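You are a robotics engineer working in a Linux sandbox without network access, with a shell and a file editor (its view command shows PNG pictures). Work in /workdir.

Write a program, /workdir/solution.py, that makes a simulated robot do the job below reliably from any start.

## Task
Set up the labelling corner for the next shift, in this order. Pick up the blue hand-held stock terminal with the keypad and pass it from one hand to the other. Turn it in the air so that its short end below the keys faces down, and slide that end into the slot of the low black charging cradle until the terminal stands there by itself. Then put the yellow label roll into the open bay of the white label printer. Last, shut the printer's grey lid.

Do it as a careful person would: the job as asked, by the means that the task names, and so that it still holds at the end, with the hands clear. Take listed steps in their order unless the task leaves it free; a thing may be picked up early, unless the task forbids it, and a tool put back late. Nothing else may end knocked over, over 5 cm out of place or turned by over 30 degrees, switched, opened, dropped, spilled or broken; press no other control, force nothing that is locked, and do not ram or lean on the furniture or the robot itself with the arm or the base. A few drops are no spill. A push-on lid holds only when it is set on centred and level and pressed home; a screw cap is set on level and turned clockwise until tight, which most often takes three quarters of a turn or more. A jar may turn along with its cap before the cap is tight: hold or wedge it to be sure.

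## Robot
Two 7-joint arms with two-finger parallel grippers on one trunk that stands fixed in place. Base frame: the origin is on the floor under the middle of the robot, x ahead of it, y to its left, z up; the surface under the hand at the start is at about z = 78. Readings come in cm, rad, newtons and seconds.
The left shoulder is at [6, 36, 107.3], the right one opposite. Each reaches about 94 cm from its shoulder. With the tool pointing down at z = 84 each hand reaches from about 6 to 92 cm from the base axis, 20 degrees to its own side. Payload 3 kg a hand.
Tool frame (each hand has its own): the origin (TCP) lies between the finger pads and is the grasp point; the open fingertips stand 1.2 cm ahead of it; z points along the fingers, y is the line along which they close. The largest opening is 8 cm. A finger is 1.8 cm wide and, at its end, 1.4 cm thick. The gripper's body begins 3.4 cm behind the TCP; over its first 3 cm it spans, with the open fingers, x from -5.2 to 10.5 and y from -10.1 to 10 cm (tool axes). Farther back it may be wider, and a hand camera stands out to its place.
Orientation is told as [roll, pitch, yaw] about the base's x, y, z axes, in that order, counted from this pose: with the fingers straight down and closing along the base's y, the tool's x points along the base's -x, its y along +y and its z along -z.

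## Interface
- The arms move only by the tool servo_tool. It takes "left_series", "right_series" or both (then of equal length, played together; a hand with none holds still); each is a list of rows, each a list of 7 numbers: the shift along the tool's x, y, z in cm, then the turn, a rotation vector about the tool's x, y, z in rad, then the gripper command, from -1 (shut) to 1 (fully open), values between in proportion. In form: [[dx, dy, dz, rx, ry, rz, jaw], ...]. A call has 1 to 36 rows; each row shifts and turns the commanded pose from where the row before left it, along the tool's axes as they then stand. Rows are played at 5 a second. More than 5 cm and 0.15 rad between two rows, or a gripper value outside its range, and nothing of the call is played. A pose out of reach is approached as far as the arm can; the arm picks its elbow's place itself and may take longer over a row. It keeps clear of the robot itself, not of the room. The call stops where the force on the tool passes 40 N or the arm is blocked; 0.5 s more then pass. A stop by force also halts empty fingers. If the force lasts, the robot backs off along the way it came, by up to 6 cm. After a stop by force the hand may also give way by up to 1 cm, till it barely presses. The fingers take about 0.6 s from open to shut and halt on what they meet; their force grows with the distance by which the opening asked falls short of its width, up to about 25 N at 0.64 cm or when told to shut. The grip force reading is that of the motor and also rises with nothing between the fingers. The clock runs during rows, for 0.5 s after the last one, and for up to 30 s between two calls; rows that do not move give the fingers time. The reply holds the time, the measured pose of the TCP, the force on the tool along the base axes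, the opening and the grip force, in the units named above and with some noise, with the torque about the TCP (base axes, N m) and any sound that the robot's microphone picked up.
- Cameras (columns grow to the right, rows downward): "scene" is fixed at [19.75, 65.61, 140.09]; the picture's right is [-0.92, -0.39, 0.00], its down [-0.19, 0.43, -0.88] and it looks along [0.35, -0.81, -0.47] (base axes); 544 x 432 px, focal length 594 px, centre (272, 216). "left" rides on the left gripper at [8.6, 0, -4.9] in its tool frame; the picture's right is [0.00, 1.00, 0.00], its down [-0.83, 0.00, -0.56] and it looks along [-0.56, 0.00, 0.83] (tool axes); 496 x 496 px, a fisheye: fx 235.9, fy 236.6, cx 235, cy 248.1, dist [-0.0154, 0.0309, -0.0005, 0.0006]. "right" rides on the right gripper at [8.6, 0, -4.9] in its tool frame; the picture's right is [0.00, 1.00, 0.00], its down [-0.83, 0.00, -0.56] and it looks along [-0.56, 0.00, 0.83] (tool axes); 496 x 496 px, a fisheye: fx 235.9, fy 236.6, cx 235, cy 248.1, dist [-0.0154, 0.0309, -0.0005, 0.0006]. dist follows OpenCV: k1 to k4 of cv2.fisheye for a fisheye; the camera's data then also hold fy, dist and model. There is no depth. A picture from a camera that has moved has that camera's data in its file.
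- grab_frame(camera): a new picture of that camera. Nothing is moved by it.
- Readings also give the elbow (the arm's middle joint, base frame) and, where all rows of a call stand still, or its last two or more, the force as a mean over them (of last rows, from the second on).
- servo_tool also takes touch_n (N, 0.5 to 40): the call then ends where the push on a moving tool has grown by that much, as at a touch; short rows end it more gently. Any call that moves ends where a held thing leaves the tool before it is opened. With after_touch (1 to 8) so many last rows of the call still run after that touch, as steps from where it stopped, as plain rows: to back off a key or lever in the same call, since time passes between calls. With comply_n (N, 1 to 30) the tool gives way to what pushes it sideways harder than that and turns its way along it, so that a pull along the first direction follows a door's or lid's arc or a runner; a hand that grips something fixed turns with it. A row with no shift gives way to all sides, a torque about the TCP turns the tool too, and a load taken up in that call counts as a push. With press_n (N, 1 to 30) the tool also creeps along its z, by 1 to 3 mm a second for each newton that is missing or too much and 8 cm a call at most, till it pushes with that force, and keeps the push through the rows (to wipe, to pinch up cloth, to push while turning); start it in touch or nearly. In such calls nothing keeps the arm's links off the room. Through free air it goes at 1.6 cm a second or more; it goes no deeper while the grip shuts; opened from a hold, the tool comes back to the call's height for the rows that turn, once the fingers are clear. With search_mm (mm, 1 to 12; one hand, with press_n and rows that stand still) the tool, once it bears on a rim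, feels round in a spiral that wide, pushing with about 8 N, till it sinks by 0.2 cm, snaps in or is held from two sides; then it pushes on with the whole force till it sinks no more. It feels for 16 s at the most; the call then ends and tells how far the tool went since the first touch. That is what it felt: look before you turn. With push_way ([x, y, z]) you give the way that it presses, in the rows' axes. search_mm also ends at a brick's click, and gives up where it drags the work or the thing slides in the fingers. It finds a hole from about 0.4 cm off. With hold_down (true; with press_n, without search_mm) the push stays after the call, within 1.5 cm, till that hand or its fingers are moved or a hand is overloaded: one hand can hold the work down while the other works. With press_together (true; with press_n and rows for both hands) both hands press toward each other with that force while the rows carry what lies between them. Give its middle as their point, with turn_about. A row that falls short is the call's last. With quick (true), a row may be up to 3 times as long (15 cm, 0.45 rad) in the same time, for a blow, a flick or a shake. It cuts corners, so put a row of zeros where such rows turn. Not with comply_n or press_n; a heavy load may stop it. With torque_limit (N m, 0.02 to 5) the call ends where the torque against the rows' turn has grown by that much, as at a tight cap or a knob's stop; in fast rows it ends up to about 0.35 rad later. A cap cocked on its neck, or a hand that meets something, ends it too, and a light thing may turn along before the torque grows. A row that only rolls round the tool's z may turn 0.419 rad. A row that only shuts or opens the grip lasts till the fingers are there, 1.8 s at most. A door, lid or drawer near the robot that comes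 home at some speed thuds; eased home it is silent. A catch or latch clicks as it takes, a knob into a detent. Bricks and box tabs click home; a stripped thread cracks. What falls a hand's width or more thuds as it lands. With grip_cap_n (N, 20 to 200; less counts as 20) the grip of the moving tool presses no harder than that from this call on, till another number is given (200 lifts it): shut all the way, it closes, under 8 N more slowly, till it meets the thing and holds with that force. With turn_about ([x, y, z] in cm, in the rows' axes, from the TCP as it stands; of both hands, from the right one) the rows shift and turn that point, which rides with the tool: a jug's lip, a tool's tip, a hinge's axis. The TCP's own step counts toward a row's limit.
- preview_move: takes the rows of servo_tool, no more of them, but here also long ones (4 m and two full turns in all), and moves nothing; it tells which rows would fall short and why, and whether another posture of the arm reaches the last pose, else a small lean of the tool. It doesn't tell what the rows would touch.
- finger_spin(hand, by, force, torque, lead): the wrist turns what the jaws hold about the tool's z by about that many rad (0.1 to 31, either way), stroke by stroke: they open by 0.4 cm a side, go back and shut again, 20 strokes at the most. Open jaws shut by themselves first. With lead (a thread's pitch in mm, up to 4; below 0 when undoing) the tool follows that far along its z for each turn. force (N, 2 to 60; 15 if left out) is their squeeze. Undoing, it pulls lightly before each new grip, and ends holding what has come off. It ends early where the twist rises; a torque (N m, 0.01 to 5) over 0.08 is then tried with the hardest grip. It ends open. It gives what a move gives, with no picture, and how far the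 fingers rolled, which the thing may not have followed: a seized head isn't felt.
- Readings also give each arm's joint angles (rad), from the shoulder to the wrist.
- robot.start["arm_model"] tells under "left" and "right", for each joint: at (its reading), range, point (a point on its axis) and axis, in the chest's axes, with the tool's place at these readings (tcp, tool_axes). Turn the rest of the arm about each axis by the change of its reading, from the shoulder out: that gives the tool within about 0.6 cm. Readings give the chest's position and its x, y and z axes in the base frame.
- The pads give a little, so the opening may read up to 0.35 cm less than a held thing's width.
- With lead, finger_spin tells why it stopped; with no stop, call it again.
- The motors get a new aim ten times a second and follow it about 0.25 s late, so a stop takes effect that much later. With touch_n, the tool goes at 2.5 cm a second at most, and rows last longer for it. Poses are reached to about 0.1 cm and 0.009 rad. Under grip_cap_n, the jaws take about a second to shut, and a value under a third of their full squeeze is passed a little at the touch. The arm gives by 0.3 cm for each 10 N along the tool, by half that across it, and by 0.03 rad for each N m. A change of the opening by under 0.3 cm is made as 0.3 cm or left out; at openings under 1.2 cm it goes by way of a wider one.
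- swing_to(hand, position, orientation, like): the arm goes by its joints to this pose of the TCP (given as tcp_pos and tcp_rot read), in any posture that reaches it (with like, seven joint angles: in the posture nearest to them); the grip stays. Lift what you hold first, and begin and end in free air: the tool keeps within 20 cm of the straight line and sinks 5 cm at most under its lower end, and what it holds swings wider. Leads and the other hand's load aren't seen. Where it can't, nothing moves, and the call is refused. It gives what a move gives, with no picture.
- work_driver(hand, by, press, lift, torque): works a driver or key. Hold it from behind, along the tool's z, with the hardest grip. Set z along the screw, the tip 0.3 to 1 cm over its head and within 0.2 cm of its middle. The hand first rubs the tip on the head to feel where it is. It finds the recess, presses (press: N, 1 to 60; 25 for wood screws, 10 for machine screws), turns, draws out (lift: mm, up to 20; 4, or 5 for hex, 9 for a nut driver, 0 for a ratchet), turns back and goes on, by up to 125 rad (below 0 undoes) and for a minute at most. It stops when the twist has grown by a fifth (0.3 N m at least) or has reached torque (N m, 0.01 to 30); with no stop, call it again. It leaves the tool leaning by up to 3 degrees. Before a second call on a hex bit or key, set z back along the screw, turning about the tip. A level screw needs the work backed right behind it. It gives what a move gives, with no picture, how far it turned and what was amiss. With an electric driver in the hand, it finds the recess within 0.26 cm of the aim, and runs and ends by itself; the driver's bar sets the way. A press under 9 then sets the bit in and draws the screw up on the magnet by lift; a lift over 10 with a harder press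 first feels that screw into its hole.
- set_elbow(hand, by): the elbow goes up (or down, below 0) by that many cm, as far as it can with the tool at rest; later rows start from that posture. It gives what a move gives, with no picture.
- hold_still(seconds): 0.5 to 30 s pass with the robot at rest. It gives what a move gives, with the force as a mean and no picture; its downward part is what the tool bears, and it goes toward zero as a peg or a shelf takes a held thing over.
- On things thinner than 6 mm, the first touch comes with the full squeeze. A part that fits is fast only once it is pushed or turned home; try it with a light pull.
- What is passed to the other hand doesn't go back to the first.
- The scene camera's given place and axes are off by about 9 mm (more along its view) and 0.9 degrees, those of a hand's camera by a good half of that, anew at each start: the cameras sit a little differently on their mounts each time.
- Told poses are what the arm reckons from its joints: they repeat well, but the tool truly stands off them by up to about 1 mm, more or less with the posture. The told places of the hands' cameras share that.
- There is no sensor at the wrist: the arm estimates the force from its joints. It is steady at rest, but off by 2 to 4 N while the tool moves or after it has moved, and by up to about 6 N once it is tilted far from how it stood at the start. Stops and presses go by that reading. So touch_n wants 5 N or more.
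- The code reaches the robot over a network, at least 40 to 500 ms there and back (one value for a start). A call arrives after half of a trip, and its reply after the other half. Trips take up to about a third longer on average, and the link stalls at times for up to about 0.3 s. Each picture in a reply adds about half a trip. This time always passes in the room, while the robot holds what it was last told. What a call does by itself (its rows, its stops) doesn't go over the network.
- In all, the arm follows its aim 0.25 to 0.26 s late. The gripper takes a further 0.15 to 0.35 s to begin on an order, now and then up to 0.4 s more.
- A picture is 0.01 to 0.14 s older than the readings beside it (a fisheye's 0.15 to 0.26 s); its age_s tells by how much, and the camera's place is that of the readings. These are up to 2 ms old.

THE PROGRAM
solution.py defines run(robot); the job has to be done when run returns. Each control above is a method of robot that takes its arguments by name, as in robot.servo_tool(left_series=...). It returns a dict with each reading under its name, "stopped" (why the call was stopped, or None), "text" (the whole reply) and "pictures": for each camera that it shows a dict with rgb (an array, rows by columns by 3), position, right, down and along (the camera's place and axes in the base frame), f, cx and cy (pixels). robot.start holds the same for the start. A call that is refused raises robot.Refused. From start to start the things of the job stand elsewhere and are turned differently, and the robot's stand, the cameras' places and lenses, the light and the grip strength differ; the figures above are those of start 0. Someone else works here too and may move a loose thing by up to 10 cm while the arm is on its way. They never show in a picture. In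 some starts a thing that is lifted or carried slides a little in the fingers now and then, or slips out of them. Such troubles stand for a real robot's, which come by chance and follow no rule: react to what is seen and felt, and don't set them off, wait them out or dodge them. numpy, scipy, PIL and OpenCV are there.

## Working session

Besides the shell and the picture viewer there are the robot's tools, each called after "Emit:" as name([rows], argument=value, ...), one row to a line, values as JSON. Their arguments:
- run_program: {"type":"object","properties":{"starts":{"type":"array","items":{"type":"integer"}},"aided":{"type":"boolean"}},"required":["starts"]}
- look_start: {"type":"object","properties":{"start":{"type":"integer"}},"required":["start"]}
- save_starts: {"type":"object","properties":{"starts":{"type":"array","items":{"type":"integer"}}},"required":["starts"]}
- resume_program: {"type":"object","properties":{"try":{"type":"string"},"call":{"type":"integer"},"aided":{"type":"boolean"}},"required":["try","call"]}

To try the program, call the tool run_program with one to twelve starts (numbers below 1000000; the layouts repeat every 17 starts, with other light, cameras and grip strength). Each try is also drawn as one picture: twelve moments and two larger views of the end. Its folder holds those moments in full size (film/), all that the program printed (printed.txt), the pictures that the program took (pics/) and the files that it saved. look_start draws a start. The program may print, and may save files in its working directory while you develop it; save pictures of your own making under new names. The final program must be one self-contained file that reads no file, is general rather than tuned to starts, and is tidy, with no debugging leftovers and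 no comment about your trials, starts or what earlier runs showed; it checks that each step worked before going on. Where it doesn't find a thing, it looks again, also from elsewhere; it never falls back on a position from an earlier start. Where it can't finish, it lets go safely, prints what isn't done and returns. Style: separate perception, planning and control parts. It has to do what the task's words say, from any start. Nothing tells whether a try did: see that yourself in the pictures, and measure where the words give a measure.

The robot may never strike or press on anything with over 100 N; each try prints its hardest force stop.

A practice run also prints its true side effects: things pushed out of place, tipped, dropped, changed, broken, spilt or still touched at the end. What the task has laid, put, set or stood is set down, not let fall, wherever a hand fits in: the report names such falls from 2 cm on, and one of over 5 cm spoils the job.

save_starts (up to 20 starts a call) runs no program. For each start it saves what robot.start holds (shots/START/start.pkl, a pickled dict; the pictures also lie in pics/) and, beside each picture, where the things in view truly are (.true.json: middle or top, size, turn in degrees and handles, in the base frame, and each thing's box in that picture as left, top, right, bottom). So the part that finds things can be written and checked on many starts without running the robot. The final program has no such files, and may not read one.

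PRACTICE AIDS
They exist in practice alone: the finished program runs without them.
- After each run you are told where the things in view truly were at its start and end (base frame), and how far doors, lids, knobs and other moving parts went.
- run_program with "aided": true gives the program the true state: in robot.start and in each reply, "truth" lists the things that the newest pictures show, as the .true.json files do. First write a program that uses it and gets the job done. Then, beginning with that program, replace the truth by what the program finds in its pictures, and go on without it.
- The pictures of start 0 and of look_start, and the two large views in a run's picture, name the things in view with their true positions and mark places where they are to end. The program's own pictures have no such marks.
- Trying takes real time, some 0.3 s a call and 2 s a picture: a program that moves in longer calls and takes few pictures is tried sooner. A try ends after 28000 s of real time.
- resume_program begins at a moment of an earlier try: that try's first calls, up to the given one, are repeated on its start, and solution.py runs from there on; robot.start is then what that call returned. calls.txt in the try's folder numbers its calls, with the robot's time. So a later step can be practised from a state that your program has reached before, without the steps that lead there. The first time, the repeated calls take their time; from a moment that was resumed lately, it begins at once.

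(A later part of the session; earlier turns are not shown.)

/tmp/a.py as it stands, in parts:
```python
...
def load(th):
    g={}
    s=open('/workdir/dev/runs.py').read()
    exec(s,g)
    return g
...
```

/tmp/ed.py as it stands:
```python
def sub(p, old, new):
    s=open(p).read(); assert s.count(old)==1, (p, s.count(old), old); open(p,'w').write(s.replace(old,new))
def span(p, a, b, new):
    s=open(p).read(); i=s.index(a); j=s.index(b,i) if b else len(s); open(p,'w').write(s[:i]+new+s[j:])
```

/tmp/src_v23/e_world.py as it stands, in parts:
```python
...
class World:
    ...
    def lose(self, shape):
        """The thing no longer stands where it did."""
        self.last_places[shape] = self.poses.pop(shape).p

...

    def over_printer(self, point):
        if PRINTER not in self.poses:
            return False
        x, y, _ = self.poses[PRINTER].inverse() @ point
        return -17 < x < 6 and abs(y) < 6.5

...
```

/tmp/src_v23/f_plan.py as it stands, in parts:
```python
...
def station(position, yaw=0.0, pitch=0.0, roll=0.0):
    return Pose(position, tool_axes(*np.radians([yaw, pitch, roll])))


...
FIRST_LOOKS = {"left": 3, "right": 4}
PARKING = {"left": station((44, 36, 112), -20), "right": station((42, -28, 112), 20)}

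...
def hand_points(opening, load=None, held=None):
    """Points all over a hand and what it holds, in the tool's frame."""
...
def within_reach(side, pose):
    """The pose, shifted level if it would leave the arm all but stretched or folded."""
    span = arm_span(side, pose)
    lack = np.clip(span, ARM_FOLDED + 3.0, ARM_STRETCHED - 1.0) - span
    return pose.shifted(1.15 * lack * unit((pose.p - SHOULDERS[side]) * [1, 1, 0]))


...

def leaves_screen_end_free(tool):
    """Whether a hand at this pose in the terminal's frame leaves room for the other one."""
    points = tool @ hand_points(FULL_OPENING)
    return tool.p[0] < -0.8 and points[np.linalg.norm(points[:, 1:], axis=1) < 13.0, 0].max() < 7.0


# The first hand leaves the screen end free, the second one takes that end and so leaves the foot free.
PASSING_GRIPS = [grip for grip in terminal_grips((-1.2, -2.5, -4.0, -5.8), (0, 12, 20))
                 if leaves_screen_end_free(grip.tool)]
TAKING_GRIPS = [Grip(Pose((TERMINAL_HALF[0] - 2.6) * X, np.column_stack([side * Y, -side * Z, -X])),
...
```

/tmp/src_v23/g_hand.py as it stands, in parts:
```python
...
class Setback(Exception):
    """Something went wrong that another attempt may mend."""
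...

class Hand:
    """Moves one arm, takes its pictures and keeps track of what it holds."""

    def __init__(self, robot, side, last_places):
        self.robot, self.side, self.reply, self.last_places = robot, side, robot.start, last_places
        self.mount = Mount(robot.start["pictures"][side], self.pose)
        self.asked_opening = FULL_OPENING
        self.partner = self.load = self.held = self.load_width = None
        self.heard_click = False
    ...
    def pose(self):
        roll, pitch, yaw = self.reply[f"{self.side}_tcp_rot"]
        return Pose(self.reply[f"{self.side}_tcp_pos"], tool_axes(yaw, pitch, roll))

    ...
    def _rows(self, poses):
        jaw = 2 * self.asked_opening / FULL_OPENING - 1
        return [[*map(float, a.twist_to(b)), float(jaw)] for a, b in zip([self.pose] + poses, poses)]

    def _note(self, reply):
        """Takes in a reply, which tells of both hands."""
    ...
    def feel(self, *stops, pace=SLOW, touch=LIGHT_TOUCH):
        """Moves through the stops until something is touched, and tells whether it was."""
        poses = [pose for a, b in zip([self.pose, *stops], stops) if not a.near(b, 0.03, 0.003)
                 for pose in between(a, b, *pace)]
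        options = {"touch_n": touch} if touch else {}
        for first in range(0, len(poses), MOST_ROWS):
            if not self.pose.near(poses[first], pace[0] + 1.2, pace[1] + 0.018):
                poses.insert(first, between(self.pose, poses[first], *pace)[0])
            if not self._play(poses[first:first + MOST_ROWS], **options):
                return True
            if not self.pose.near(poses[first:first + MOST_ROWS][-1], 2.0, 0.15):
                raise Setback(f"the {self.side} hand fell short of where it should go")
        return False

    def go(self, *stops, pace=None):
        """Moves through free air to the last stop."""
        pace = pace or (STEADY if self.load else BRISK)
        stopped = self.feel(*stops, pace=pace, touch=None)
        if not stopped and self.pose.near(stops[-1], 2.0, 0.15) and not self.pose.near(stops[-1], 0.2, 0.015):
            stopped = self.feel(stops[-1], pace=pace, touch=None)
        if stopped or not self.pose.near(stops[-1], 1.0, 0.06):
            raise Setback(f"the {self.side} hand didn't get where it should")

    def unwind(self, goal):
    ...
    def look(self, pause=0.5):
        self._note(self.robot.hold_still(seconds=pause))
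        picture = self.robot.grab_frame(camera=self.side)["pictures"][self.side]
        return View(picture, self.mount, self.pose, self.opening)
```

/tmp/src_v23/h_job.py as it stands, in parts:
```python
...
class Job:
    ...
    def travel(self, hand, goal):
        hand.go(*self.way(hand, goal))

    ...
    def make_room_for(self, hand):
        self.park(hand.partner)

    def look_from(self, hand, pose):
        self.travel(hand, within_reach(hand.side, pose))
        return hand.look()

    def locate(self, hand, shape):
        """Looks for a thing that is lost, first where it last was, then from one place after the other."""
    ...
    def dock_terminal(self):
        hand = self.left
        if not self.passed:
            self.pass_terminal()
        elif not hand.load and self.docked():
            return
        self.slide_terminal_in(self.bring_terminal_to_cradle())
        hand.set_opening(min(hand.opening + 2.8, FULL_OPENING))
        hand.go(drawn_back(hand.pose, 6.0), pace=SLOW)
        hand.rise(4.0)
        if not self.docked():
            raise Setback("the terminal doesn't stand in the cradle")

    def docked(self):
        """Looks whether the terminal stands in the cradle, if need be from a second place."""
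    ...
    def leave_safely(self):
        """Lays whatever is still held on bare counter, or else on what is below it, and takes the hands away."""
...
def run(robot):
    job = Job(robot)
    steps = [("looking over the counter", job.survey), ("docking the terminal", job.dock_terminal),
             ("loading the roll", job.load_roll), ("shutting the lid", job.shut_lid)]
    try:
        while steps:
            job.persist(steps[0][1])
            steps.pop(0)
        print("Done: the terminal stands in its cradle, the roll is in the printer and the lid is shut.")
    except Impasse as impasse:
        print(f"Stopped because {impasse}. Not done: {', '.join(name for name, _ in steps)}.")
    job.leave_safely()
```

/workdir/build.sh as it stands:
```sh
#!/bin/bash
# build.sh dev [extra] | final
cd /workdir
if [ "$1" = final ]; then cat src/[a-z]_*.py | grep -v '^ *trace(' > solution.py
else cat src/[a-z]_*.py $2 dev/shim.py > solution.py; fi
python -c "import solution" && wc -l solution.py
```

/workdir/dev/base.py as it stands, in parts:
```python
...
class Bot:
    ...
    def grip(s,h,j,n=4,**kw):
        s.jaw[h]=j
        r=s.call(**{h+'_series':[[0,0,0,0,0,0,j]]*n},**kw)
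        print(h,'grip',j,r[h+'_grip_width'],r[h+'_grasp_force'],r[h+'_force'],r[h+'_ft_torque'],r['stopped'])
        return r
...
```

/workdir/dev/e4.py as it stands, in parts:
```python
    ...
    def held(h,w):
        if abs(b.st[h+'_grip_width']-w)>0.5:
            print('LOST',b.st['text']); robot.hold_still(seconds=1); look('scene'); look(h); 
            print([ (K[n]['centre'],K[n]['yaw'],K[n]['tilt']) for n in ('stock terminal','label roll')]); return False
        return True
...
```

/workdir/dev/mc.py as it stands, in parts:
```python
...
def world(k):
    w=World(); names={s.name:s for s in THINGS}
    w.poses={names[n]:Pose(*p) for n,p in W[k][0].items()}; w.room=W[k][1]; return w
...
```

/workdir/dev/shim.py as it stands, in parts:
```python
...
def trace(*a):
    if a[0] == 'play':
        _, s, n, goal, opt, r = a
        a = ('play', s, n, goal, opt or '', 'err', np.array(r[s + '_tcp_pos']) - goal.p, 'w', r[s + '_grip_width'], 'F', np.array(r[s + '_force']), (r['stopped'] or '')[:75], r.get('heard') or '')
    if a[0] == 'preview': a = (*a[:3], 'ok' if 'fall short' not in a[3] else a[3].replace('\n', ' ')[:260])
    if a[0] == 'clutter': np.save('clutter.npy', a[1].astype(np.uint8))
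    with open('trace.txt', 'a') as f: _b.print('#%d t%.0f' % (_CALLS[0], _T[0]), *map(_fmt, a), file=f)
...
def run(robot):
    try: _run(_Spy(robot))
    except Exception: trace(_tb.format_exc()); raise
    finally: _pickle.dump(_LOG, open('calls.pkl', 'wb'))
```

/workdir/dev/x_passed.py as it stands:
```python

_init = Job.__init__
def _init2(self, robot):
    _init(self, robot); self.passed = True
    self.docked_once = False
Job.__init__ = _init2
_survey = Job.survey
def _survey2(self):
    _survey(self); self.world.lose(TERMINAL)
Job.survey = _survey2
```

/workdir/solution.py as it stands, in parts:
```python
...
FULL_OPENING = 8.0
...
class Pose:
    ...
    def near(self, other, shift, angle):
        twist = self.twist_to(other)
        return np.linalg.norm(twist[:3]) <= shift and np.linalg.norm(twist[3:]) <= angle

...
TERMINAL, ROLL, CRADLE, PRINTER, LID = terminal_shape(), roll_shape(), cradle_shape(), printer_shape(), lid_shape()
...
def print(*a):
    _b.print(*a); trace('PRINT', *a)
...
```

```bash
cd /workdir; python - <<'E'
exec(open('/tmp/ed.py').read())
p='src/f_plan.py'
sub(p,'PARKING = {"left": station((44, 36, 112), -20), "right": station((42, -28, 112), 20)}','PARKING = {"left": station((44, 42, 112), -20), "right": station((40, -43, 112), 20)}')
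span(p,"def leaves_screen_end_free(tool):","# The first hand leaves",'''def leaves_screen_end_free(tool, to_spare=0.0):
    """Whether a hand at this pose in the terminal's frame leaves room for the other one."""
    points = tool @ hand_points(FULL_OPENING)
    foremost = points[np.linalg.norm(points[:, 1:], axis=1) < 13.0, 0].max()
    return tool.p[0] < -0.5 - 0.5 * to_spare and foremost < 8.3 - to_spare


''')
sub(p,"                 if leaves_screen_end_free(grip.tool)]","                 if leaves_screen_end_free(grip.tool, 1.3)]")
p='src/g_hand.py'
sub(p,'''class Hand:''','''class Shortfall(Setback):
    """An arm couldn't reach as far as it was told to."""


class Hand:''')
sub(p,'raise Setback(f"the {self.side} hand fell short of where it should go")','raise Shortfall(f"the {self.side} hand fell short of where it should go")')
sub(p,'''        if stopped or not self.pose.near(stops[-1], 1.0, 0.06):
            raise Setback(f"the {self.side} hand didn't get where it should")
''','''        if stopped:
            raise Setback(f"the {self.side} hand was stopped on its way")
        if not self.pose.near(stops[-1], 1.0, 0.06):
            raise Shortfall(f"the {self.side} hand didn't get where it should")
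''')
p='src/h_job.py'
sub(p,'''        self.travel(hand, within_reach(hand.side, pose))
        return hand.look()
''','''        """A view from the pose, or from as near to it as the hand gets."""
        with suppress(Shortfall):
            self.travel(hand, within_reach(hand.side, pose))
        return hand.look()
''')
sub(p,'''        elif not hand.load and self.docked():
            return
''','''        elif not hand.load and self.world.near_cradle(TERMINAL) and self.docked():
            return
''')
p='src/e_world.py'
sub(p,'''    def over_printer(self, point):''','''    def near_cradle(self, shape):
        """Whether the thing was at the cradle when it was last seen or held."""
        place = self.poses[shape].p if shape in self.poses else self.last_places[shape]
        return np.linalg.norm((place - self.poses[CRADLE].p)[:2]) < 12.0

    def over_printer(self, point):''')
E
./build.sh dev; python -c "
import solution as S; print(len(S.PASSING_GRIPS))"; grep -n "lose(CRADLE)" -B3 -A4 src/h_job.py; grep -n "PRINT\|stopped in" runs/023_start74/trace.txt | cut -c1-200
```

```text
1943 solution.py
72
256-            self.travel(hand, docking_stops(world, seat, hand.held).far)
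257-            views = self.check_load(hand)
258-            if hand.sees_load_edge_on and not world.find(CRADLE, views):
259:                world.lose(CRADLE)
260-                self.locate(self.right, CRADLE)
261-                self.make_room_for(hand)
262-            elif planned.near(world.poses[CRADLE], 2.0, 0.2):
263-                stops = docking_stops(world, seat, hand.held)
259:#75 t112 play left 13 <74.98 14.92 91.97|0.0 -0.0 -90.0> {'touch_n': 8.0} err [ 0.12 -0.05  0.87] w 2.39 F [ 1.   0.1 -2. ] stopped in row 13 (left hand): the force on the tool changed by as much 
346:#106 t156 play right 14 <69.31 -0.95 84.59|0.1 -0.1 -0.1> {'touch_n': 6.0} err [ 0.08 -0.02  1.41] w 6.14 F [ 1.3 -1.2  2.6] stopped in row 11 (right hand): the force on the tool changed by as muc
384:#119 t182 play right 14 <64.69 -0.94 88.07|0.1 -0.1 -0.1> {'touch_n': 8.0} err [0.21 0.   1.36] w 0.00 F [1.  0.8 2.8] stopped in row 11 (right hand): the force on the tool changed by as much as 
387:#120 t183 play right 6 <64.90 -0.94 89.43|-0.0 0.1 0.1> {'press_n': 14.0} err [-0.04  0.01 -0.44] w 0.15 F [0.7 1.8 4.4] stopped in row 4 (right hand): the force on the tool passed its limit at 40
402:#125 t190 PRINT Done: the terminal stands in its cradle, the roll is in the printer and the lid is shut.
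```

```bash
cd /workdir; python - <<'E'
exec(open('/tmp/ed.py').read())
p='src/h_job.py'
sub(p,'''                world.lose(CRADLE)
                self.locate(self.right, CRADLE)
                self.make_room_for(hand)
            elif planned.near(world.poses[CRADLE], 2.0, 0.2):''','''                world.lose(CRADLE)
                raise Setback("the cradle isn't where it was")
            if planned.near(world.poses[CRADLE], 2.0, 0.2):''')
sub(p,'''        hand = self.left
        if not self.passed:
''','''        hand = self.left
        if CRADLE not in self.world.poses:
            self.locate(self.right, CRADLE)
        if not self.passed:
''')
sub(p,'''    job.leave_safely()
''','''    finally:
        job.leave_safely()
''')
E
./build.sh dev dev/x_passed.py; grep "^#1\(6[6-9]\|7[0-3]\) " runs/023_start79/trace.txt | grep -v "TRUE label" | cut -c1-150
```

```text
1955 solution.py
#166 t255    TRUE stock terminal [38.0, -8.0, 79.2] -98.00 90
#166 t255 play left 23 <52.50 14.70 93.93|-0.0 -51.9 0.5>  err [-11.3  -25.18  -1.57] w 5.42 F [0.2 0.1 0. ] stopped in row 5 (left hand): the held th
#166 t255 PRINT Setback: the terminal slipped out of the left hand; trying again.
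#167 t255    TRUE stock terminal [38.0, -8.0, 79.2] -98.00 90
#167 t255 preview right <42.00 -28.00 112.00|0.0 0.0 20.0> ok
#168 t256    TRUE stock terminal [38.0, -8.0, 79.2] -98.00 90
#168 t256 play left 2 <43.32 -11.72 95.52|0.3 37.9 -29.9>  err [0.01 0.02 0.01] w 0.00 F [ 0.1 -0.5 -1.2]  
#169 t258    TRUE stock terminal [38.0, -8.0, 79.2] -98.00 90
#169 t258 play left 4 <43.33 -11.70 109.00|0.3 38.0 -30.0>  err [ 0.08  0.16 -0.04] w 0.00 F [ 4.   2.3 -1.7]  
#170 t258    TRUE stock terminal [38.0, -8.0, 79.2] -98.00 90
#170 t258 preview left <44.00 36.00 112.00|0.0 0.0 -20.0> ok
#171 t261    TRUE stock terminal [38.0, -8.0, 79.2] -98.00 90
#171 t261 play left 14 <44.00 36.00 112.00|0.0 0.0 -20.0>  err [ 0.18 -0.13 -0.2 ] w 0.00 F [-0.2 -0.6  1. ]  
#172 t262    TRUE stock terminal [38.0, -8.0, 79.2] -98.00 90
#172 t262 play left 1 <44.00 36.00 112.00|0.0 0.0 -20.0>  err [-0.01 -0.07  0.06] w 0.00 F [-0.8 -0.4  1.1]  
#173 t268    TRUE stock terminal [38.0, -8.0, 79.2] -98.00 90
#173 t268 swing left <43.99 36.01 112.00|-0.2 0.1 -20.0> [-0.35 -0.58  0.3   2.48  0.18  1.23 -0.51]
```

Emit:
resume_program(try="023_start79", call=171, aided=true)

```text
start 79: the program ran to its end; ended at 439 s after 116 calls; force stops 1, the hardest at 40 N; side effects: none; picture: runs/024_start79/film.png
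truly, at the start (base frame, cm): stock terminal middle [44.8, 3.0, 79.2], turned -90.0 degrees; charging cradle well top [75.0, 15.0, 79.8], turned -90.0 degrees; label roll middle [32.1, 5.0, 81.1], turned 91.0 degrees; printer roll bay top [69.7, -1.0, 79.4], turned -90.0 degrees; printer lid middle [76.3, -1.0, 92.9], turned to 100.0 degrees (shut 0.0, open 100.0); printer power key middle [60.2, 3.0, 87.0], slid to -0.0 (shut 0.0, open 0.2); price checker middle [71.0, -25.0, 88.0], turned -90.0 degrees; charging cradle middle [75.0, 15.0, 81.8], turned -90.0 degrees; print key middle [60.2, -5.0, 87.0], slid to -0.0 (shut 0.0, open 0.2); rubber stamp middle [45.0, -30.0, 81.9], turned -90.0 degrees; kids wash bottle middle [60.2, -53.9, 90.8], turned -87.0 degrees; dome cap middle [57.0, -49.3, 86.1], turned 88.0 degrees; price checker clear key middle [67.2, -27.8, 81.2], slid to -0.0 (shut 0.0, open 0.2); price checker power key middle [67.2, -22.2, 81.2], slid to -0.0 (shut 0.0, open 0.2)
truly, at the end (base frame, cm): stock terminal middle [75.0, 14.9, 87.5], turned -90.0 degrees; charging cradle well top [75.0, 15.0, 79.8], turned -90.0 degrees; printer lid middle [69.7, -1.0, 87.4], turned to -0.0 degrees (shut 0.0, open 100.0); kids wash bottle middle [60.2, -53.9, 90.8], turned -87.0 degrees; dome cap middle [57.0, -49.3, 86.1], turned 88.0 degrees; rubber stamp middle [45.0, -30.0, 81.9], turned -90.0 degrees; kids wash bottle middle [59.9, -64.7, 91.4], turned -100.0 degrees; dome cap middle [67.7, -53.5, 91.1], turned -87.0 degrees; kids wash bottle middle [62.6, -58.5, 86.3], turned -84.0 degrees; kids wash bottle middle [64.5, -49.5, 86.1], turned 88.0 degrees; kids wash bottle middle [61.7, -51.1, 81.2], turned -100.0 degrees; dome cap middle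 [58.2, -59.2, 81.5], turned -102.0 degrees; slotted basket middle [62.8, -62.5, 88.5], turned -90.0 degrees; dome cap middle [66.9, -66.7, 93.3], turned -100.0 degrees; kids wash bottle middle [59.6, -68.0, 86.1], turned 104.0 degrees; dome cap middle [70.0, -57.7, 85.6], turned -84.0 degrees
truly, parts that move: printer lid turns from 0 (shut) to 100 (open) degrees: 100 at the start, -0 to 100 on the way, -0 at the end; printer power key slides from 0 (shut) to 2 (open) mm: -0 at the start, -0 to -0 on the way, -0 at the end; print key slides from 0 (shut) to 2 (open) mm: -0 at the start, -0 to -0 on the way, -0 at the end; price checker clear key slides from 0 (shut) to 2 (open) mm: -0 at the start, -0 to -0 on the way, -0 at the end; price checker power key slides from 0 (shut) to 2 (open) mm: -0 at the start, -0 to -0 on the way, -0 at the end; terminal one key slides from 0 (shut) to 2 (open) mm: -0 at the start, -0 to -0 on the way, -0 at the end; terminal four key slides from 0 (shut) to 2 (open) mm: -0 at the start, -0 to -0 on the way, -0 at the end; terminal seven key slides from 0 (shut) to 2 (open) mm: -0 at the start, -0 to -0 on the way, -0 at the end
Done: the terminal stands in its cradle, the roll is in the printer and the lid is shut.
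```

```bash
cd /workdir; grep -c "fall short" runs/024_start79/trace.txt; cat > dev/x_slips.py <<'E'

import random as _random
_R = _random.SystemRandom(); _LEFT = {'terminal': 3, 'label roll': 1}
_play = Hand._play
def _play2(self, poses, **options):
    if self.load and not options and len(poses) > 4 and _LEFT[self.load.name] and not self.partner.load and _R.random() < 0.55:
        _LEFT[self.load.name] -= 1
        k = _R.randrange(1, len(poses) - 1)
        rows = self._rows(poses[:k + 2])
        for row in rows[k:]: row[6] = min(1.0, 2 * (self.load_width + 1.5) / 8 - 1)
        rows += [[0] * 6 + [rows[-1][6]]] * 2
        self.robot.servo_tool(**{f"{self.side}_series": rows[:36]})
        reply = self.robot.servo_tool(**{f"{self.side}_series": [[0] * 6 + [-1]] * 5})
        trace('INJECT', self.side, self.load.name, poses[k])
        self._note(reply)
        return False
    return _play(self, poses, **options)
Hand._play = _play2
def print(*a):
    trace('PRINT', *a)
    if 'Done' in a[0] or 'Stopped' in a[0]: _b.print(*a)
E
./build.sh dev dev/x_slips.py; cp -r src /tmp/src_v25
```

```text
0
1966 solution.py
```

Emit:
run_program(starts=[96,107,88,87,91,92,94,98], aided=true)

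```text
start 96: the program ran to its end; ended at 187 s after 95 calls; force stops 0; side effects: terminal on the floor; picture: runs/025_start96/film.png
truly, at the start (base frame, cm): stock terminal middle [44.8, 3.0, 79.2], turned -90.0 degrees; charging cradle well top [75.0, 15.0, 79.8], turned -90.0 degrees; label roll middle [32.1, 5.0, 81.1], turned 91.0 degrees; printer roll bay top [69.7, -1.0, 79.4], turned -90.0 degrees; printer lid middle [76.3, -1.0, 92.9], turned to 100.0 degrees (shut 0.0, open 100.0); print key middle [60.2, -5.0, 87.0], slid to -0.0 (shut 0.0, open 0.2); rubber stamp middle [45.0, -30.0, 81.9], turned -90.0 degrees; price checker middle [71.0, -25.0, 88.0], turned -90.0 degrees; price checker power key middle [67.2, -22.2, 81.2], slid to -0.0 (shut 0.0, open 0.2); price checker clear key middle [67.2, -27.8, 81.2], slid to -0.0 (shut 0.0, open 0.2); dome cap middle [57.0, -49.3, 86.1], turned 88.0 degrees; kids wash bottle middle [60.2, -53.9, 90.8], turned -87.0 degrees; printer power key middle [60.2, 3.0, 87.0], slid to -0.0 (shut 0.0, open 0.2); dome cap middle [67.7, -53.5, 91.1], turned -87.0 degrees; kids wash bottle middle [64.5, -49.5, 86.1], turned 88.0 degrees; terminal one key middle [45.6, 4.8, 80.4], slid to -0.0 (shut 0.0, open 0.2)
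truly, at the end (base frame, cm): charging cradle well top [75.0, 15.0, 79.8], turned -90.0 degrees; label roll middle [32.1, 5.0, 81.1], turned 91.0 degrees; printer roll bay top [69.7, -1.0, 79.4], turned -90.0 degrees; printer lid middle [76.3, -1.0, 92.9], turned to 100.0 degrees (shut 0.0, open 100.0); kids wash bottle middle [60.2, -53.9, 90.8], turned -87.0 degrees; dome cap middle [57.0, -49.3, 86.1], turned 88.0 degrees; rubber stamp middle [45.0, -30.0, 81.9], turned -90.0 degrees; kids wash bottle middle [59.9, -64.7, 91.4], turned -100.0 degrees; dome cap middle [67.7, -53.5, 91.1], turned -87.0 degrees; kids wash bottle middle [62.6, -58.5, 86.3], turned -84.0 degrees; kids wash bottle middle [64.5, -49.5, 86.1], turned 88.0 degrees; kids wash bottle middle [61.7, -51.1, 81.2], turned -100.0 degrees; dome cap middle [58.2, -59.2, 81.5], turned -102.0 degrees; slotted basket middle [62.8, -62.5, 88.5], turned -90.0 degrees; dome cap middle [66.9, -66.7, 93.3], turned -100.0 degrees; dome cap middle [70.0, -57.7, 85.6], turned -84.0 degrees
truly, parts that move: printer lid turns from 0 (shut) to 100 (open) degrees: 100 at the start, 100 to 100 on the way, 100 at the end; print key slides from 0 (shut) to 2 (open) mm: -0 at the start, -0 to -0 on the way, -0 at the end; price checker power key slides from 0 (shut) to 2 (open) mm: -0 at the start, -0 to -0 on the way, -0 at the end; price checker clear key slides from 0 (shut) to 2 (open) mm: -0 at the start, -0 to -0 on the way, -0 at the end; printer power key slides from 0 (shut) to 2 (open) mm: -0 at the start, -0 to -0 on the way, -0 at the end; terminal one key slides from 0 (shut) to 2 (open) mm: -0 at the start, -0 to -0 on the way, -0 at the end; terminal four key slides from 0 (shut) to 2 (open) mm: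 -0 at the start, -0 to -0 on the way, -0 at the end; terminal seven key slides from 0 (shut) to 2 (open) mm: -0 at the start, -0 to -0 on the way, -0 at the end
Setback: the terminal slipped out of the left hand; trying again.
solution.py:713: UserWarning: Gimbal lock detected. Setting third angle to zero since it is not possible to uniquely determine all angles.
  trace("flip?", guess.evidence(), rival.evidence(), rival.pose)
solution.py:732: UserWarning: Gimbal lock detected. Setting third angle to zero since it is not possible to uniquely determine all angles.
  trace("seed", shape.name, score, share, guess.pose)
Stopped because the terminal isn't to be found where it can be taken or used. Not done: docking the terminal, loading the roll, shutting the lid.

start 107: the program ran to its end; ended at 346 s after 234 calls; force stops 0; side effects: none; picture: runs/025_start107/film.png
truly, at the start (base frame, cm): stock terminal middle [44.8, 3.0, 79.2], turned -90.0 degrees; charging cradle well top [75.0, 15.0, 79.8], turned -90.0 degrees; label roll middle [29.4, 4.6, 81.1], turned 9.0 degrees; printer roll bay top [69.7, -1.0, 79.4], turned -90.0 degrees; printer lid middle [76.3, -1.0, 92.9], turned to 100.0 degrees (shut 0.0, open 100.0); print key middle [60.2, -5.0, 87.0], slid to -0.0 (shut 0.0, open 0.2); printer power key middle [60.2, 3.0, 87.0], slid to -0.0 (shut 0.0, open 0.2); price checker middle [71.0, -25.0, 88.0], turned -90.0 degrees; terminal one key middle [45.6, 4.8, 80.4], slid to -0.0 (shut 0.0, open 0.2); terminal four key middle [44.1, 4.8, 80.4], slid to -0.0 (shut 0.0, open 0.2); terminal seven key middle [42.6, 4.8, 80.4], slid to -0.0 (shut 0.0, open 0.2); terminal clear key middle [41.1, 4.8, 80.4], slid to -0.0 (shut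 0.0, open 0.2); terminal two key middle [45.6, 3.0, 80.4], slid to -0.0 (shut 0.0, open 0.2); terminal five key middle [44.1, 3.0, 80.4], slid to -0.0 (shut 0.0, open 0.2); terminal eight key middle [42.6, 3.0, 80.4], slid to -0.0 (shut 0.0, open 0.2); terminal zero key middle [41.1, 3.0, 80.4], slid to -0.0 (shut 0.0, open 0.2)
truly, at the end (base frame, cm): stock terminal middle [75.1, 14.9, 87.5], turned -90.0 degrees; charging cradle well top [75.0, 15.0, 79.8], turned -90.0 degrees; label roll middle [69.1, -1.0, 82.5], turned 9.0 degrees; printer lid middle [69.7, -1.0, 87.4], turned to -0.0 degrees (shut 0.0, open 100.0); kids wash bottle middle [60.2, -53.9, 90.8], turned -87.0 degrees; dome cap middle [57.0, -49.3, 86.1], turned 88.0 degrees; rubber stamp middle [45.0, -30.0, 81.9], turned -90.0 degrees; kids wash bottle middle [59.9, -64.7, 91.4], turned -100.0 degrees; dome cap middle [67.7, -53.5, 91.1], turned -87.0 degrees; kids wash bottle middle [62.6, -58.5, 86.3], turned -84.0 degrees; kids wash bottle middle [64.5, -49.5, 86.1], turned 88.0 degrees; kids wash bottle middle [61.7, -51.1, 81.2], turned -100.0 degrees; dome cap middle [58.2, -59.2, 81.5], turned -102.0 degrees; slotted basket middle [62.8, -62.5, 88.5], turned -90.0 degrees; kids wash bottle middle [59.6, -68.0, 86.1], turned 104.0 degrees; dome cap middle [66.9, -66.7, 93.3], turned -100.0 degrees
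truly, parts that move: printer lid turns from 0 (shut) to 100 (open) degrees: 100 at the start, -0 to 100 on the way, -0 at the end; print key slides from 0 (shut) to 2 (open) mm: -0 at the start, -0 to -0 on the way, -0 at the end; printer power key slides from 0 (shut) to 2 (open) mm: -0 at the start, -0 to -0 on the way, -0 at the end; terminal one key slides from 0 (shut) to 2 (open) mm: -0 at the start, -0 to -0 on the way, -0 at the end; terminal four key slides from 0 (shut) to 2 (open) mm: -0 at the start, -0 to -0 on the way, -0 at the end; terminal seven key slides from 0 (shut) to 2 (open) mm: -0 at the start, -0 to -0 on the way, -0 at the end; terminal clear key slides from 0 (shut) to 2 (open) mm: -0 at the start, -0 to -0 on the way, -0 at the end; terminal two key slides from 0 (shut) to 2 (open) mm: -0 at the start, -0 to -0 on the way, -0 at the end
Setback: the terminal slipped out of the right hand; trying again.
Setback: the terminal slipped out of the right hand; trying again.
This grip on the terminal won't do; laying it down to take it anew.
Setback: the label roll slipped out of the right hand; trying again.
Done: the terminal stands in its cradle, the roll is in the printer and the lid is shut.

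start 88: the program ran to its end; ended at 417 s after 258 calls; force stops 0; side effects: none; picture: runs/025_start88/film.png
truly, at the start (base frame, cm): stock terminal middle [44.8, 3.0, 79.2], turned -90.0 degrees; charging cradle well top [75.0, 15.0, 79.8], turned -90.0 degrees; label roll middle [36.3, -12.1, 81.1], turned -34.0 degrees; printer roll bay top [69.7, -1.0, 79.4], turned -90.0 degrees; printer lid middle [76.3, -1.0, 92.9], turned to 100.0 degrees (shut 0.0, open 100.0); print key middle [60.2, -5.0, 87.0], slid to -0.0 (shut 0.0, open 0.2); price checker middle [71.0, -25.0, 88.0], turned -90.0 degrees; rubber stamp middle [45.0, -30.0, 81.9], turned -90.0 degrees; price checker power key middle [67.2, -22.2, 81.2], slid to -0.0 (shut 0.0, open 0.2); price checker clear key middle [67.2, -27.8, 81.2], slid to -0.0 (shut 0.0, open 0.2); printer power key middle [60.2, 3.0, 87.0], slid to -0.0 (shut 0.0, open 0.2); label printer middle [64.5, -1.0, 82.9], turned -90.0 degrees; dome cap middle [57.0, -49.3, 86.1], turned 88.0 degrees; terminal three key middle [45.6, 1.2, 80.4], slid to -0.0 (shut 0.0, open 0.2); kids wash bottle middle [60.2, -53.9, 90.8], turned -87.0 degrees; terminal six key middle [44.1, 1.2, 80.4], slid to -0.0 (shut 0.0, open 0.2)
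truly, at the end (base frame, cm): stock terminal middle [75.2, 14.9, 87.5], turned -90.0 degrees; charging cradle well top [75.0, 15.0, 79.8], turned -90.0 degrees; printer lid middle [69.7, -1.0, 87.4], turned to -0.0 degrees (shut 0.0, open 100.0); kids wash bottle middle [60.2, -53.9, 90.8], turned -87.0 degrees; dome cap middle [57.0, -49.3, 86.1], turned 88.0 degrees; rubber stamp middle [45.0, -30.0, 81.9], turned -90.0 degrees; kids wash bottle middle [59.9, -64.7, 91.4], turned -100.0 degrees; dome cap middle [67.7, -53.5, 91.1], turned -87.0 degrees; kids wash bottle middle [62.6, -58.5, 86.3], turned -84.0 degrees; kids wash bottle middle [64.5, -49.5, 86.1], turned 88.0 degrees; kids wash bottle middle [61.7, -51.1, 81.2], turned -100.0 degrees; dome cap middle [58.2, -59.2, 81.5], turned -102.0 degrees; slotted basket middle [62.8, -62.5, 88.5], turned -90.0 degrees; dome cap middle [66.9, -66.7, 93.3], turned -100.0 degrees; dome cap middle [70.0, -57.7, 85.6], turned -84.0 degrees; dome cap middle [69.0, -52.4, 81.5], turned -100.0 degrees
truly, parts that move: printer lid turns from 0 (shut) to 100 (open) degrees: 100 at the start, -0 to 100 on the way, -0 at the end; print key slides from 0 (shut) to 2 (open) mm: -0 at the start, -0 to -0 on the way, -0 at the end; price checker power key slides from 0 (shut) to 2 (open) mm: -0 at the start, -0 to -0 on the way, -0 at the end; price checker clear key slides from 0 (shut) to 2 (open) mm: -0 at the start, -0 to -0 on the way, -0 at the end; printer power key slides from 0 (shut) to 2 (open) mm: -0 at the start, -0 to -0 on the way, -0 at the end; terminal three key slides from 0 (shut) to 2 (open) mm: -0 at the start, -0 to -0 on the way, -0 at the end; terminal six key slides from 0 (shut) to 2 (open)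 mm: -0 at the start, -0 to -0 on the way, -0 at the end; terminal one key slides from 0 (shut) to 2 (open) mm: -0 at the start, -0 to -0 on the way, -0 at the end
Setback: the terminal slipped out of the right hand; trying again.
Setback: the terminal slipped out of the right hand; trying again.
Setback: the terminal slipped out of the left hand; trying again.
This grip on the terminal won't do; laying it down to take it anew.
Setback: the terminal slipped out of the left hand; trying again.
Done: the terminal stands in its cradle, the roll is in the printer and the lid is shut.

start 87: the program ran to its end; ended at 339 s after 216 calls; force stops 0; side effects: none; picture: runs/025_start87/film.png
truly, at the start (base frame, cm): stock terminal middle [44.8, 3.0, 79.2], turned -90.0 degrees; charging cradle well top [75.0, 15.0, 79.8], turned -90.0 degrees; label roll middle [24.7, -9.0, 81.1], turned -15.0 degrees; printer roll bay top [69.7, -1.0, 79.4], turned -90.0 degrees; printer lid middle [76.3, -1.0, 92.9], turned to 100.0 degrees (shut 0.0, open 100.0); price checker middle [71.0, -25.0, 88.0], turned -90.0 degrees; print key middle [60.2, -5.0, 87.0], slid to -0.0 (shut 0.0, open 0.2); price checker power key middle [67.2, -22.2, 81.2], slid to -0.0 (shut 0.0, open 0.2); price checker clear key middle [67.2, -27.8, 81.2], slid to -0.0 (shut 0.0, open 0.2); rubber stamp middle [45.0, -30.0, 81.9], turned -90.0 degrees; dome cap middle [57.0, -49.3, 86.1], turned 88.0 degrees; printer power key middle [60.2, 3.0, 87.0], slid to -0.0 (shut 0.0, open 0.2); kids wash bottle middle [60.2, -53.9, 90.8], turned -87.0 degrees; kids wash bottle middle [64.5, -49.5, 86.1], turned 88.0 degrees; dome cap middle [67.7, -53.5, 91.1], turned -87.0 degrees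; charging cradle middle [75.0, 15.0, 81.8], turned -90.0 degrees
truly, at the end (base frame, cm): stock terminal middle [75.0, 15.0, 87.5], turned -90.0 degrees; label roll middle [69.1, -0.9, 82.5], turned -15.0 degrees; printer lid middle [69.7, -1.0, 87.4], turned to -0.0 degrees (shut 0.0, open 100.0); kids wash bottle middle [60.2, -53.9, 90.8], turned -87.0 degrees; dome cap middle [57.0, -49.3, 86.1], turned 88.0 degrees; rubber stamp middle [45.0, -30.0, 81.9], turned -90.0 degrees; kids wash bottle middle [59.9, -64.7, 91.4], turned -100.0 degrees; dome cap middle [67.7, -53.5, 91.1], turned -87.0 degrees; kids wash bottle middle [62.6, -58.5, 86.3], turned -84.0 degrees; kids wash bottle middle [64.5, -49.5, 86.1], turned 88.0 degrees; kids wash bottle middle [61.7, -51.1, 81.2], turned -100.0 degrees; dome cap middle [58.2, -59.2, 81.5], turned -102.0 degrees; slotted basket middle [62.8, -62.5, 88.5], turned -90.0 degrees; dome cap middle [66.9, -66.7, 93.3], turned -100.0 degrees; kids wash bottle middle [59.6, -68.0, 86.1], turned 104.0 degrees; dome cap middle [70.0, -57.7, 85.6], turned -84.0 degrees
truly, parts that move: printer lid turns from 0 (shut) to 100 (open) degrees: 100 at the start, -0 to 100 on the way, -0 at the end; print key slides from 0 (shut) to 2 (open) mm: -0 at the start, -0 to -0 on the way, -0 at the end; price checker power key slides from 0 (shut) to 2 (open) mm: -0 at the start, -0 to -0 on the way, -0 at the end; price checker clear key slides from 0 (shut) to 2 (open) mm: -0 at the start, -0 to -0 on the way, -0 at the end; printer power key slides from 0 (shut) to 2 (open) mm: -0 at the start, -0 to -0 on the way, -0 at the end; terminal one key slides from 0 (shut) to 2 (open) mm: -0 at the start, -0 to -0 on the way, -0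 at the end; terminal four key slides from 0 (shut) to 2 (open) mm: -0 at the start, -0 to -0 on the way, -0 at the end; terminal seven key slides from 0 (shut) to 2 (open) mm: -0 at the start, -0 to -0 on the way, -0 at the end
Setback: the terminal slipped out of the right hand; trying again.
Setback: the terminal slipped out of the right hand; trying again.
Setback: the terminal slipped out of the right hand; trying again.
Done: the terminal stands in its cradle, the roll is in the printer and the lid is shut.

start 91: the program ran to its end; ended at 277 s after 190 calls; force stops 1, the hardest at 40 N; side effects: none; picture: runs/025_start91/film.png
truly, at the start (base frame, cm): stock terminal middle [44.8, 3.0, 79.2], turned -90.0 degrees; charging cradle well top [75.0, 15.0, 79.8], turned -90.0 degrees; label roll middle [25.4, -5.3, 81.1], turned -97.0 degrees; printer roll bay top [69.7, -1.0, 79.4], turned -90.0 degrees; printer lid middle [76.3, -1.0, 92.9], turned to 100.0 degrees (shut 0.0, open 100.0); print key middle [60.2, -5.0, 87.0], slid to -0.0 (shut 0.0, open 0.2); rubber stamp middle [45.0, -30.0, 81.9], turned -90.0 degrees; price checker middle [71.0, -25.0, 88.0], turned -90.0 degrees; price checker power key middle [67.2, -22.2, 81.2], slid to -0.0 (shut 0.0, open 0.2); printer power key middle [60.2, 3.0, 87.0], slid to -0.0 (shut 0.0, open 0.2); price checker clear key middle [67.2, -27.8, 81.2], slid to -0.0 (shut 0.0, open 0.2); terminal three key middle [45.6, 1.2, 80.4], slid to -0.0 (shut 0.0, open 0.2); terminal six key middle [44.1, 1.2, 80.4], slid to -0.0 (shut 0.0, open 0.2); terminal nine key middle [42.6, 1.2, 80.4], slid to -0.0 (shut 0.0, open 0.2); dome cap middle [57.0, -49.3, 86.1], turned 88.0 degrees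; terminal enter key middle [41.1, 1.2, 80.4], slid to -0.0 (shut 0.0, open 0.2)
truly, at the end (base frame, cm): stock terminal middle [75.0, 14.9, 87.6], turned -90.0 degrees; label roll middle [69.4, -1.0, 82.5], turned -97.0 degrees; printer lid middle [69.7, -1.0, 87.4], turned to -0.0 degrees (shut 0.0, open 100.0); kids wash bottle middle [60.2, -53.9, 90.8], turned -87.0 degrees; dome cap middle [57.0, -49.3, 86.1], turned 88.0 degrees; rubber stamp middle [45.0, -30.0, 81.9], turned -90.0 degrees; kids wash bottle middle [59.9, -64.7, 91.4], turned -100.0 degrees; dome cap middle [67.7, -53.5, 91.1], turned -87.0 degrees; kids wash bottle middle [62.6, -58.5, 86.3], turned -84.0 degrees; kids wash bottle middle [64.5, -49.5, 86.1], turned 88.0 degrees; kids wash bottle middle [61.7, -51.1, 81.2], turned -100.0 degrees; dome cap middle [58.2, -59.2, 81.5], turned -102.0 degrees; slotted basket middle [62.8, -62.5, 88.5], turned -90.0 degrees; dome cap middle [66.9, -66.7, 93.3], turned -100.0 degrees; kids wash bottle middle [59.6, -68.0, 86.1], turned 104.0 degrees; dome cap middle [70.0, -57.7, 85.6], turned -84.0 degrees
truly, parts that move: printer lid turns from 0 (shut) to 100 (open) degrees: 100 at the start, -0 to 100 on the way, -0 at the end; print key slides from 0 (shut) to 2 (open) mm: -0 at the start, -0 to -0 on the way, -0 at the end; price checker power key slides from 0 (shut) to 2 (open) mm: -0 at the start, -0 to -0 on the way, -0 at the end; printer power key slides from 0 (shut) to 2 (open) mm: -0 at the start, -0 to -0 on the way, -0 at the end; price checker clear key slides from 0 (shut) to 2 (open) mm: -0 at the start, -0 to -0 on the way, -0 at the end; terminal three key slides from 0 (shut) to 2 (open) mm: -0 at the start, -0 to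 -0 on the way, -0 at the end; terminal six key slides from 0 (shut) to 2 (open) mm: -0 at the start, -0 to -0 on the way, -0 at the end; terminal nine key slides from 0 (shut) to 2 (open) mm: -0 at the start, -0 to -0 on the way, -0 at the end
Setback: the terminal slipped out of the right hand; trying again.
Setback: the label roll slipped out of the right hand; trying again.
Done: the terminal stands in its cradle, the roll is in the printer and the lid is shut.

start 92: the program ran to its end; ended at 361 s after 248 calls; force stops 0; side effects: none; picture: runs/025_start92/film.png
truly, at the start (base frame, cm): stock terminal middle [49.8, 3.0, 79.2], turned -90.0 degrees; charging cradle well top [80.0, 15.0, 79.8], turned -90.0 degrees; label roll middle [44.6, -10.3, 81.1], turned -57.0 degrees; printer roll bay top [74.7, -1.0, 79.4], turned -90.0 degrees; printer lid middle [81.3, -1.0, 92.9], turned to 100.0 degrees (shut 0.0, open 100.0); price checker middle [76.0, -25.0, 88.0], turned -90.0 degrees; printer power key middle [65.2, 3.0, 87.0], slid to -0.0 (shut 0.0, open 0.2); print key middle [65.2, -5.0, 87.0], slid to -0.0 (shut 0.0, open 0.2); price checker power key middle [72.2, -22.2, 81.2], slid to -0.0 (shut 0.0, open 0.2); price checker clear key middle [72.2, -27.8, 81.2], slid to -0.0 (shut 0.0, open 0.2); terminal one key middle [50.6, 4.8, 80.4], slid to -0.0 (shut 0.0, open 0.2); terminal four key middle [49.1, 4.8, 80.4], slid to -0.0 (shut 0.0, open 0.2); terminal seven key middle [47.6, 4.8, 80.4], slid to -0.0 (shut 0.0, open 0.2); rubber stamp middle [50.0, -30.0, 81.9], turned -90.0 degrees; terminal two key middle [50.6, 3.0, 80.4], slid to -0.0 (shut 0.0, open 0.2); terminal clear key middle [46.1, 4.8, 80.4],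 slid to -0.0 (shut 0.0, open 0.2)
truly, at the end (base frame, cm): stock terminal middle [80.1, 14.8, 87.6], turned -90.0 degrees; charging cradle well top [80.0, 15.0, 79.8], turned -90.0 degrees; label roll middle [74.3, -1.1, 82.5], turned -57.0 degrees; printer lid middle [74.7, -1.0, 87.4], turned to -0.0 degrees (shut 0.0, open 100.0); kids wash bottle middle [65.2, -53.9, 90.8], turned -87.0 degrees; dome cap middle [62.0, -49.3, 86.1], turned 88.0 degrees; rubber stamp middle [50.0, -30.0, 81.9], turned -90.0 degrees; kids wash bottle middle [64.9, -64.7, 91.4], turned -100.0 degrees; kids wash bottle middle [67.6, -58.5, 86.3], turned -84.0 degrees; dome cap middle [72.7, -53.5, 91.1], turned -87.0 degrees; kids wash bottle middle [66.7, -51.1, 81.2], turned -100.0 degrees; kids wash bottle middle [69.5, -49.5, 86.1], turned 88.0 degrees; dome cap middle [63.2, -59.2, 81.5], turned -102.0 degrees; slotted basket middle [67.8, -62.5, 88.5], turned -90.0 degrees; dome cap middle [71.9, -66.7, 93.3], turned -100.0 degrees
truly, parts that move: printer lid turns from 0 (shut) to 100 (open) degrees: 100 at the start, -0 to 100 on the way, -0 at the end; printer power key slides from 0 (shut) to 2 (open) mm: -0 at the start, -0 to -0 on the way, -0 at the end; print key slides from 0 (shut) to 2 (open) mm: -0 at the start, -0 to -0 on the way, -0 at the end; price checker power key slides from 0 (shut) to 2 (open) mm: -0 at the start, -0 to -0 on the way, -0 at the end; price checker clear key slides from 0 (shut) to 2 (open) mm: -0 at the start, -0 to -0 on the way, -0 at the end; terminal one key slides from 0 (shut) to 2 (open) mm: -0 at the start, -0 to -0 on the way, -0 at the end; terminal four key slides from 0 (shut) to 2 (open) mm: -0 at the start, -0 to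 -0 on the way, -0 at the end; terminal seven key slides from 0 (shut) to 2 (open) mm: -0 at the start, -0 to -0 on the way, -0 at the end
Setback: the terminal slipped out of the right hand; trying again.
Setback: the terminal slipped out of the right hand; trying again.
Setback: the terminal slipped out of the right hand; trying again.
Setback: the label roll slipped out of the right hand; trying again.
Done: the terminal stands in its cradle, the roll is in the printer and the lid is shut.

start 94: the program ran to its end; ended at 270 s after 176 calls; force stops 1, the hardest at 40 N; side effects: none; picture: runs/025_start94/film.png
truly, at the start (base frame, cm): stock terminal middle [44.8, 3.0, 79.2], turned -90.0 degrees; charging cradle well top [75.0, 15.0, 79.8], turned -90.0 degrees; label roll middle [46.4, -15.8, 81.1], turned 124.0 degrees; printer roll bay top [69.7, -1.0, 79.4], turned -90.0 degrees; printer lid middle [76.3, -1.0, 92.9], turned to 100.0 degrees (shut 0.0, open 100.0); price checker middle [71.0, -25.0, 88.0], turned -90.0 degrees; price checker power key middle [67.2, -22.2, 81.2], slid to -0.0 (shut 0.0, open 0.2); price checker clear key middle [67.2, -27.8, 81.2], slid to -0.0 (shut 0.0, open 0.2); print key middle [60.2, -5.0, 87.0], slid to -0.0 (shut 0.0, open 0.2); printer power key middle [60.2, 3.0, 87.0], slid to -0.0 (shut 0.0, open 0.2); dome cap middle [67.7, -53.5, 91.1], turned -87.0 degrees; dome cap middle [57.0, -49.3, 86.1], turned 88.0 degrees; rubber stamp middle [45.0, -30.0, 81.9], turned -90.0 degrees; kids wash bottle middle [64.5, -49.5, 86.1], turned 88.0 degrees; kids wash bottle middle [60.2, -53.9, 90.8], turned -87.0 degrees; label printer middle [64.5, -1.0, 82.9], turned -90.0 degrees
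truly, at the end (base frame, cm): stock terminal middle [75.0, 14.8, 87.6], turned 90.0 degrees; charging cradle well top [75.0, 15.0, 79.8], turned -90.0 degrees; label roll middle [69.4, -1.0, 82.5], turned 101.0 degrees; printer lid middle [69.7, -1.0, 87.4], turned to -0.0 degrees (shut 0.0, open 100.0); kids wash bottle middle [60.2, -53.9, 90.8], turned -87.0 degrees; dome cap middle [57.0, -49.3, 86.1], turned 88.0 degrees; rubber stamp middle [45.0, -30.0, 81.9], turned -90.0 degrees; kids wash bottle middle [59.9, -64.7, 91.4], turned -100.0 degrees; dome cap middle [67.7, -53.5, 91.1], turned -87.0 degrees; kids wash bottle middle [62.6, -58.5, 86.3], turned -84.0 degrees; kids wash bottle middle [64.5, -49.5, 86.1], turned 88.0 degrees; kids wash bottle middle [61.7, -51.1, 81.2], turned -100.0 degrees; dome cap middle [58.2, -59.2, 81.5], turned -102.0 degrees; slotted basket middle [62.8, -62.5, 88.5], turned -90.0 degrees; dome cap middle [66.9, -66.7, 93.3], turned -100.0 degrees; dome cap middle [70.0, -57.7, 85.6], turned -84.0 degrees
truly, parts that move: printer lid turns from 0 (shut) to 100 (open) degrees: 100 at the start, -0 to 100 on the way, -0 at the end; price checker power key slides from 0 (shut) to 2 (open) mm: -0 at the start, -0 to -0 on the way, -0 at the end; price checker clear key slides from 0 (shut) to 2 (open) mm: -0 at the start, -0 to -0 on the way, -0 at the end; print key slides from 0 (shut) to 2 (open) mm: -0 at the start, -0 to -0 on the way, -0 at the end; printer power key slides from 0 (shut) to 2 (open) mm: -0 at the start, -0 to -0 on the way, -0 at the end; terminal one key slides from 0 (shut) to 2 (open) mm: -0 at the start, -0 to -0 on the way, -0 at the end; terminal four key slides from 0 (shut) to 2 (open) mm: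 -0 at the start, -0 to -0 on the way, -0 at the end; terminal seven key slides from 0 (shut) to 2 (open) mm: -0 at the start, -0 to -0 on the way, -0 at the end
Setback: the terminal slipped out of the left hand; trying again.
This grip on the terminal won't do; laying it down to take it anew.
Done: the terminal stands in its cradle, the roll is in the printer and the lid is shut.

start 98: the program ran to its end; ended at 405 s after 270 calls; force stops 0; side effects: none; picture: runs/025_start98/film.png
truly, at the start (base frame, cm): stock terminal middle [49.8, 8.0, 79.2], turned -90.0 degrees; charging cradle well top [80.0, 20.0, 79.8], turned -90.0 degrees; label roll middle [63.0, -26.3, 81.1], turned 20.0 degrees; printer roll bay top [74.8, 4.0, 79.4], turned -90.0 degrees; printer lid middle [81.3, 4.0, 92.9], turned to 100.0 degrees (shut 0.0, open 100.0); print key middle [65.2, 0.0, 87.0], slid to -0.0 (shut 0.0, open 0.2); price checker middle [76.0, -20.0, 88.0], turned -90.0 degrees; price checker power key middle [72.2, -17.2, 81.2], slid to -0.0 (shut 0.0, open 0.2); printer power key middle [65.2, 8.0, 87.0], slid to -0.0 (shut 0.0, open 0.2); rubber stamp middle [50.0, -25.0, 81.9], turned -90.0 degrees; price checker clear key middle [72.2, -22.8, 81.2], slid to -0.0 (shut 0.0, open 0.2); dome cap middle [62.0, -44.3, 86.1], turned 88.0 degrees; terminal one key middle [50.6, 9.8, 80.4], slid to -0.0 (shut 0.0, open 0.2); label printer middle [69.5, 4.0, 82.9], turned -90.0 degrees; terminal four key middle [49.1, 9.8, 80.4], slid to -0.0 (shut 0.0, open 0.2); terminal seven key middle [47.6, 9.8, 80.4], slid to -0.0 (shut 0.0, open 0.2)
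truly, at the end (base frame, cm): stock terminal middle [79.8, 20.1, 87.6], turned -90.0 degrees; charging cradle well top [80.0, 20.0, 79.8], turned -90.0 degrees; label roll middle [74.1, 4.0, 82.5], turned 6.0 degrees; printer lid middle [74.7, 4.0, 87.4], turned to -0.0 degrees (shut 0.0, open 100.0); kids wash bottle middle [65.2, -48.9, 90.8], turned -87.0 degrees; dome cap middle [62.0, -44.3, 86.1], turned 88.0 degrees; kids wash bottle middle [64.9, -59.7, 91.4], turned -100.0 degrees; rubber stamp middle [50.0, -25.0, 81.9], turned -90.0 degrees; kids wash bottle middle [67.6, -53.5, 86.3], turned -84.0 degrees; dome cap middle [72.7, -48.5, 91.1], turned -87.0 degrees; kids wash bottle middle [66.7, -46.1, 81.2], turned -100.0 degrees; dome cap middle [63.2, -54.2, 81.5], turned -102.0 degrees; kids wash bottle middle [64.6, -63.0, 86.1], turned 104.0 degrees; kids wash bottle middle [69.5, -44.5, 86.1], turned 88.0 degrees; slotted basket middle [67.8, -57.5, 88.5], turned -90.0 degrees; dome cap middle [71.9, -61.7, 93.3], turned -100.0 degrees
truly, parts that move: printer lid turns from 0 (shut) to 100 (open) degrees: 100 at the start, -0 to 100 on the way, -0 at the end; print key slides from 0 (shut) to 2 (open) mm: -0 at the start, -0 to -0 on the way, -0 at the end; price checker power key slides from 0 (shut) to 2 (open) mm: -0 at the start, -0 to -0 on the way, -0 at the end; printer power key slides from 0 (shut) to 2 (open) mm: -0 at the start, -0 to -0 on the way, -0 at the end; price checker clear key slides from 0 (shut) to 2 (open) mm: -0 at the start, -0 to -0 on the way, -0 at the end; terminal one key slides from 0 (shut) to 2 (open) mm: -0 at the start, -0 to -0 on the way, -0 at the end; terminal four key slides from 0 (shut) to 2 (open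) mm: -0 at the start, -0 to -0 on the way, -0 at the end; terminal seven key slides from 0 (shut) to 2 (open) mm: -0 at the start, -0 to -0 on the way, -0 at the end
Setback: the terminal slipped out of the left hand; trying again.
Setback: the terminal slipped out of the left hand; trying again.
This grip on the terminal won't do; laying it down to take it anew.
Setback: the terminal slipped out of the left hand; trying again.
The terminal didn't go down into the slot; lining it up again.
The terminal didn't go down into the slot; lining it up again.
Done: the terminal stands in its cradle, the roll is in the printer and the lid is shut.
```

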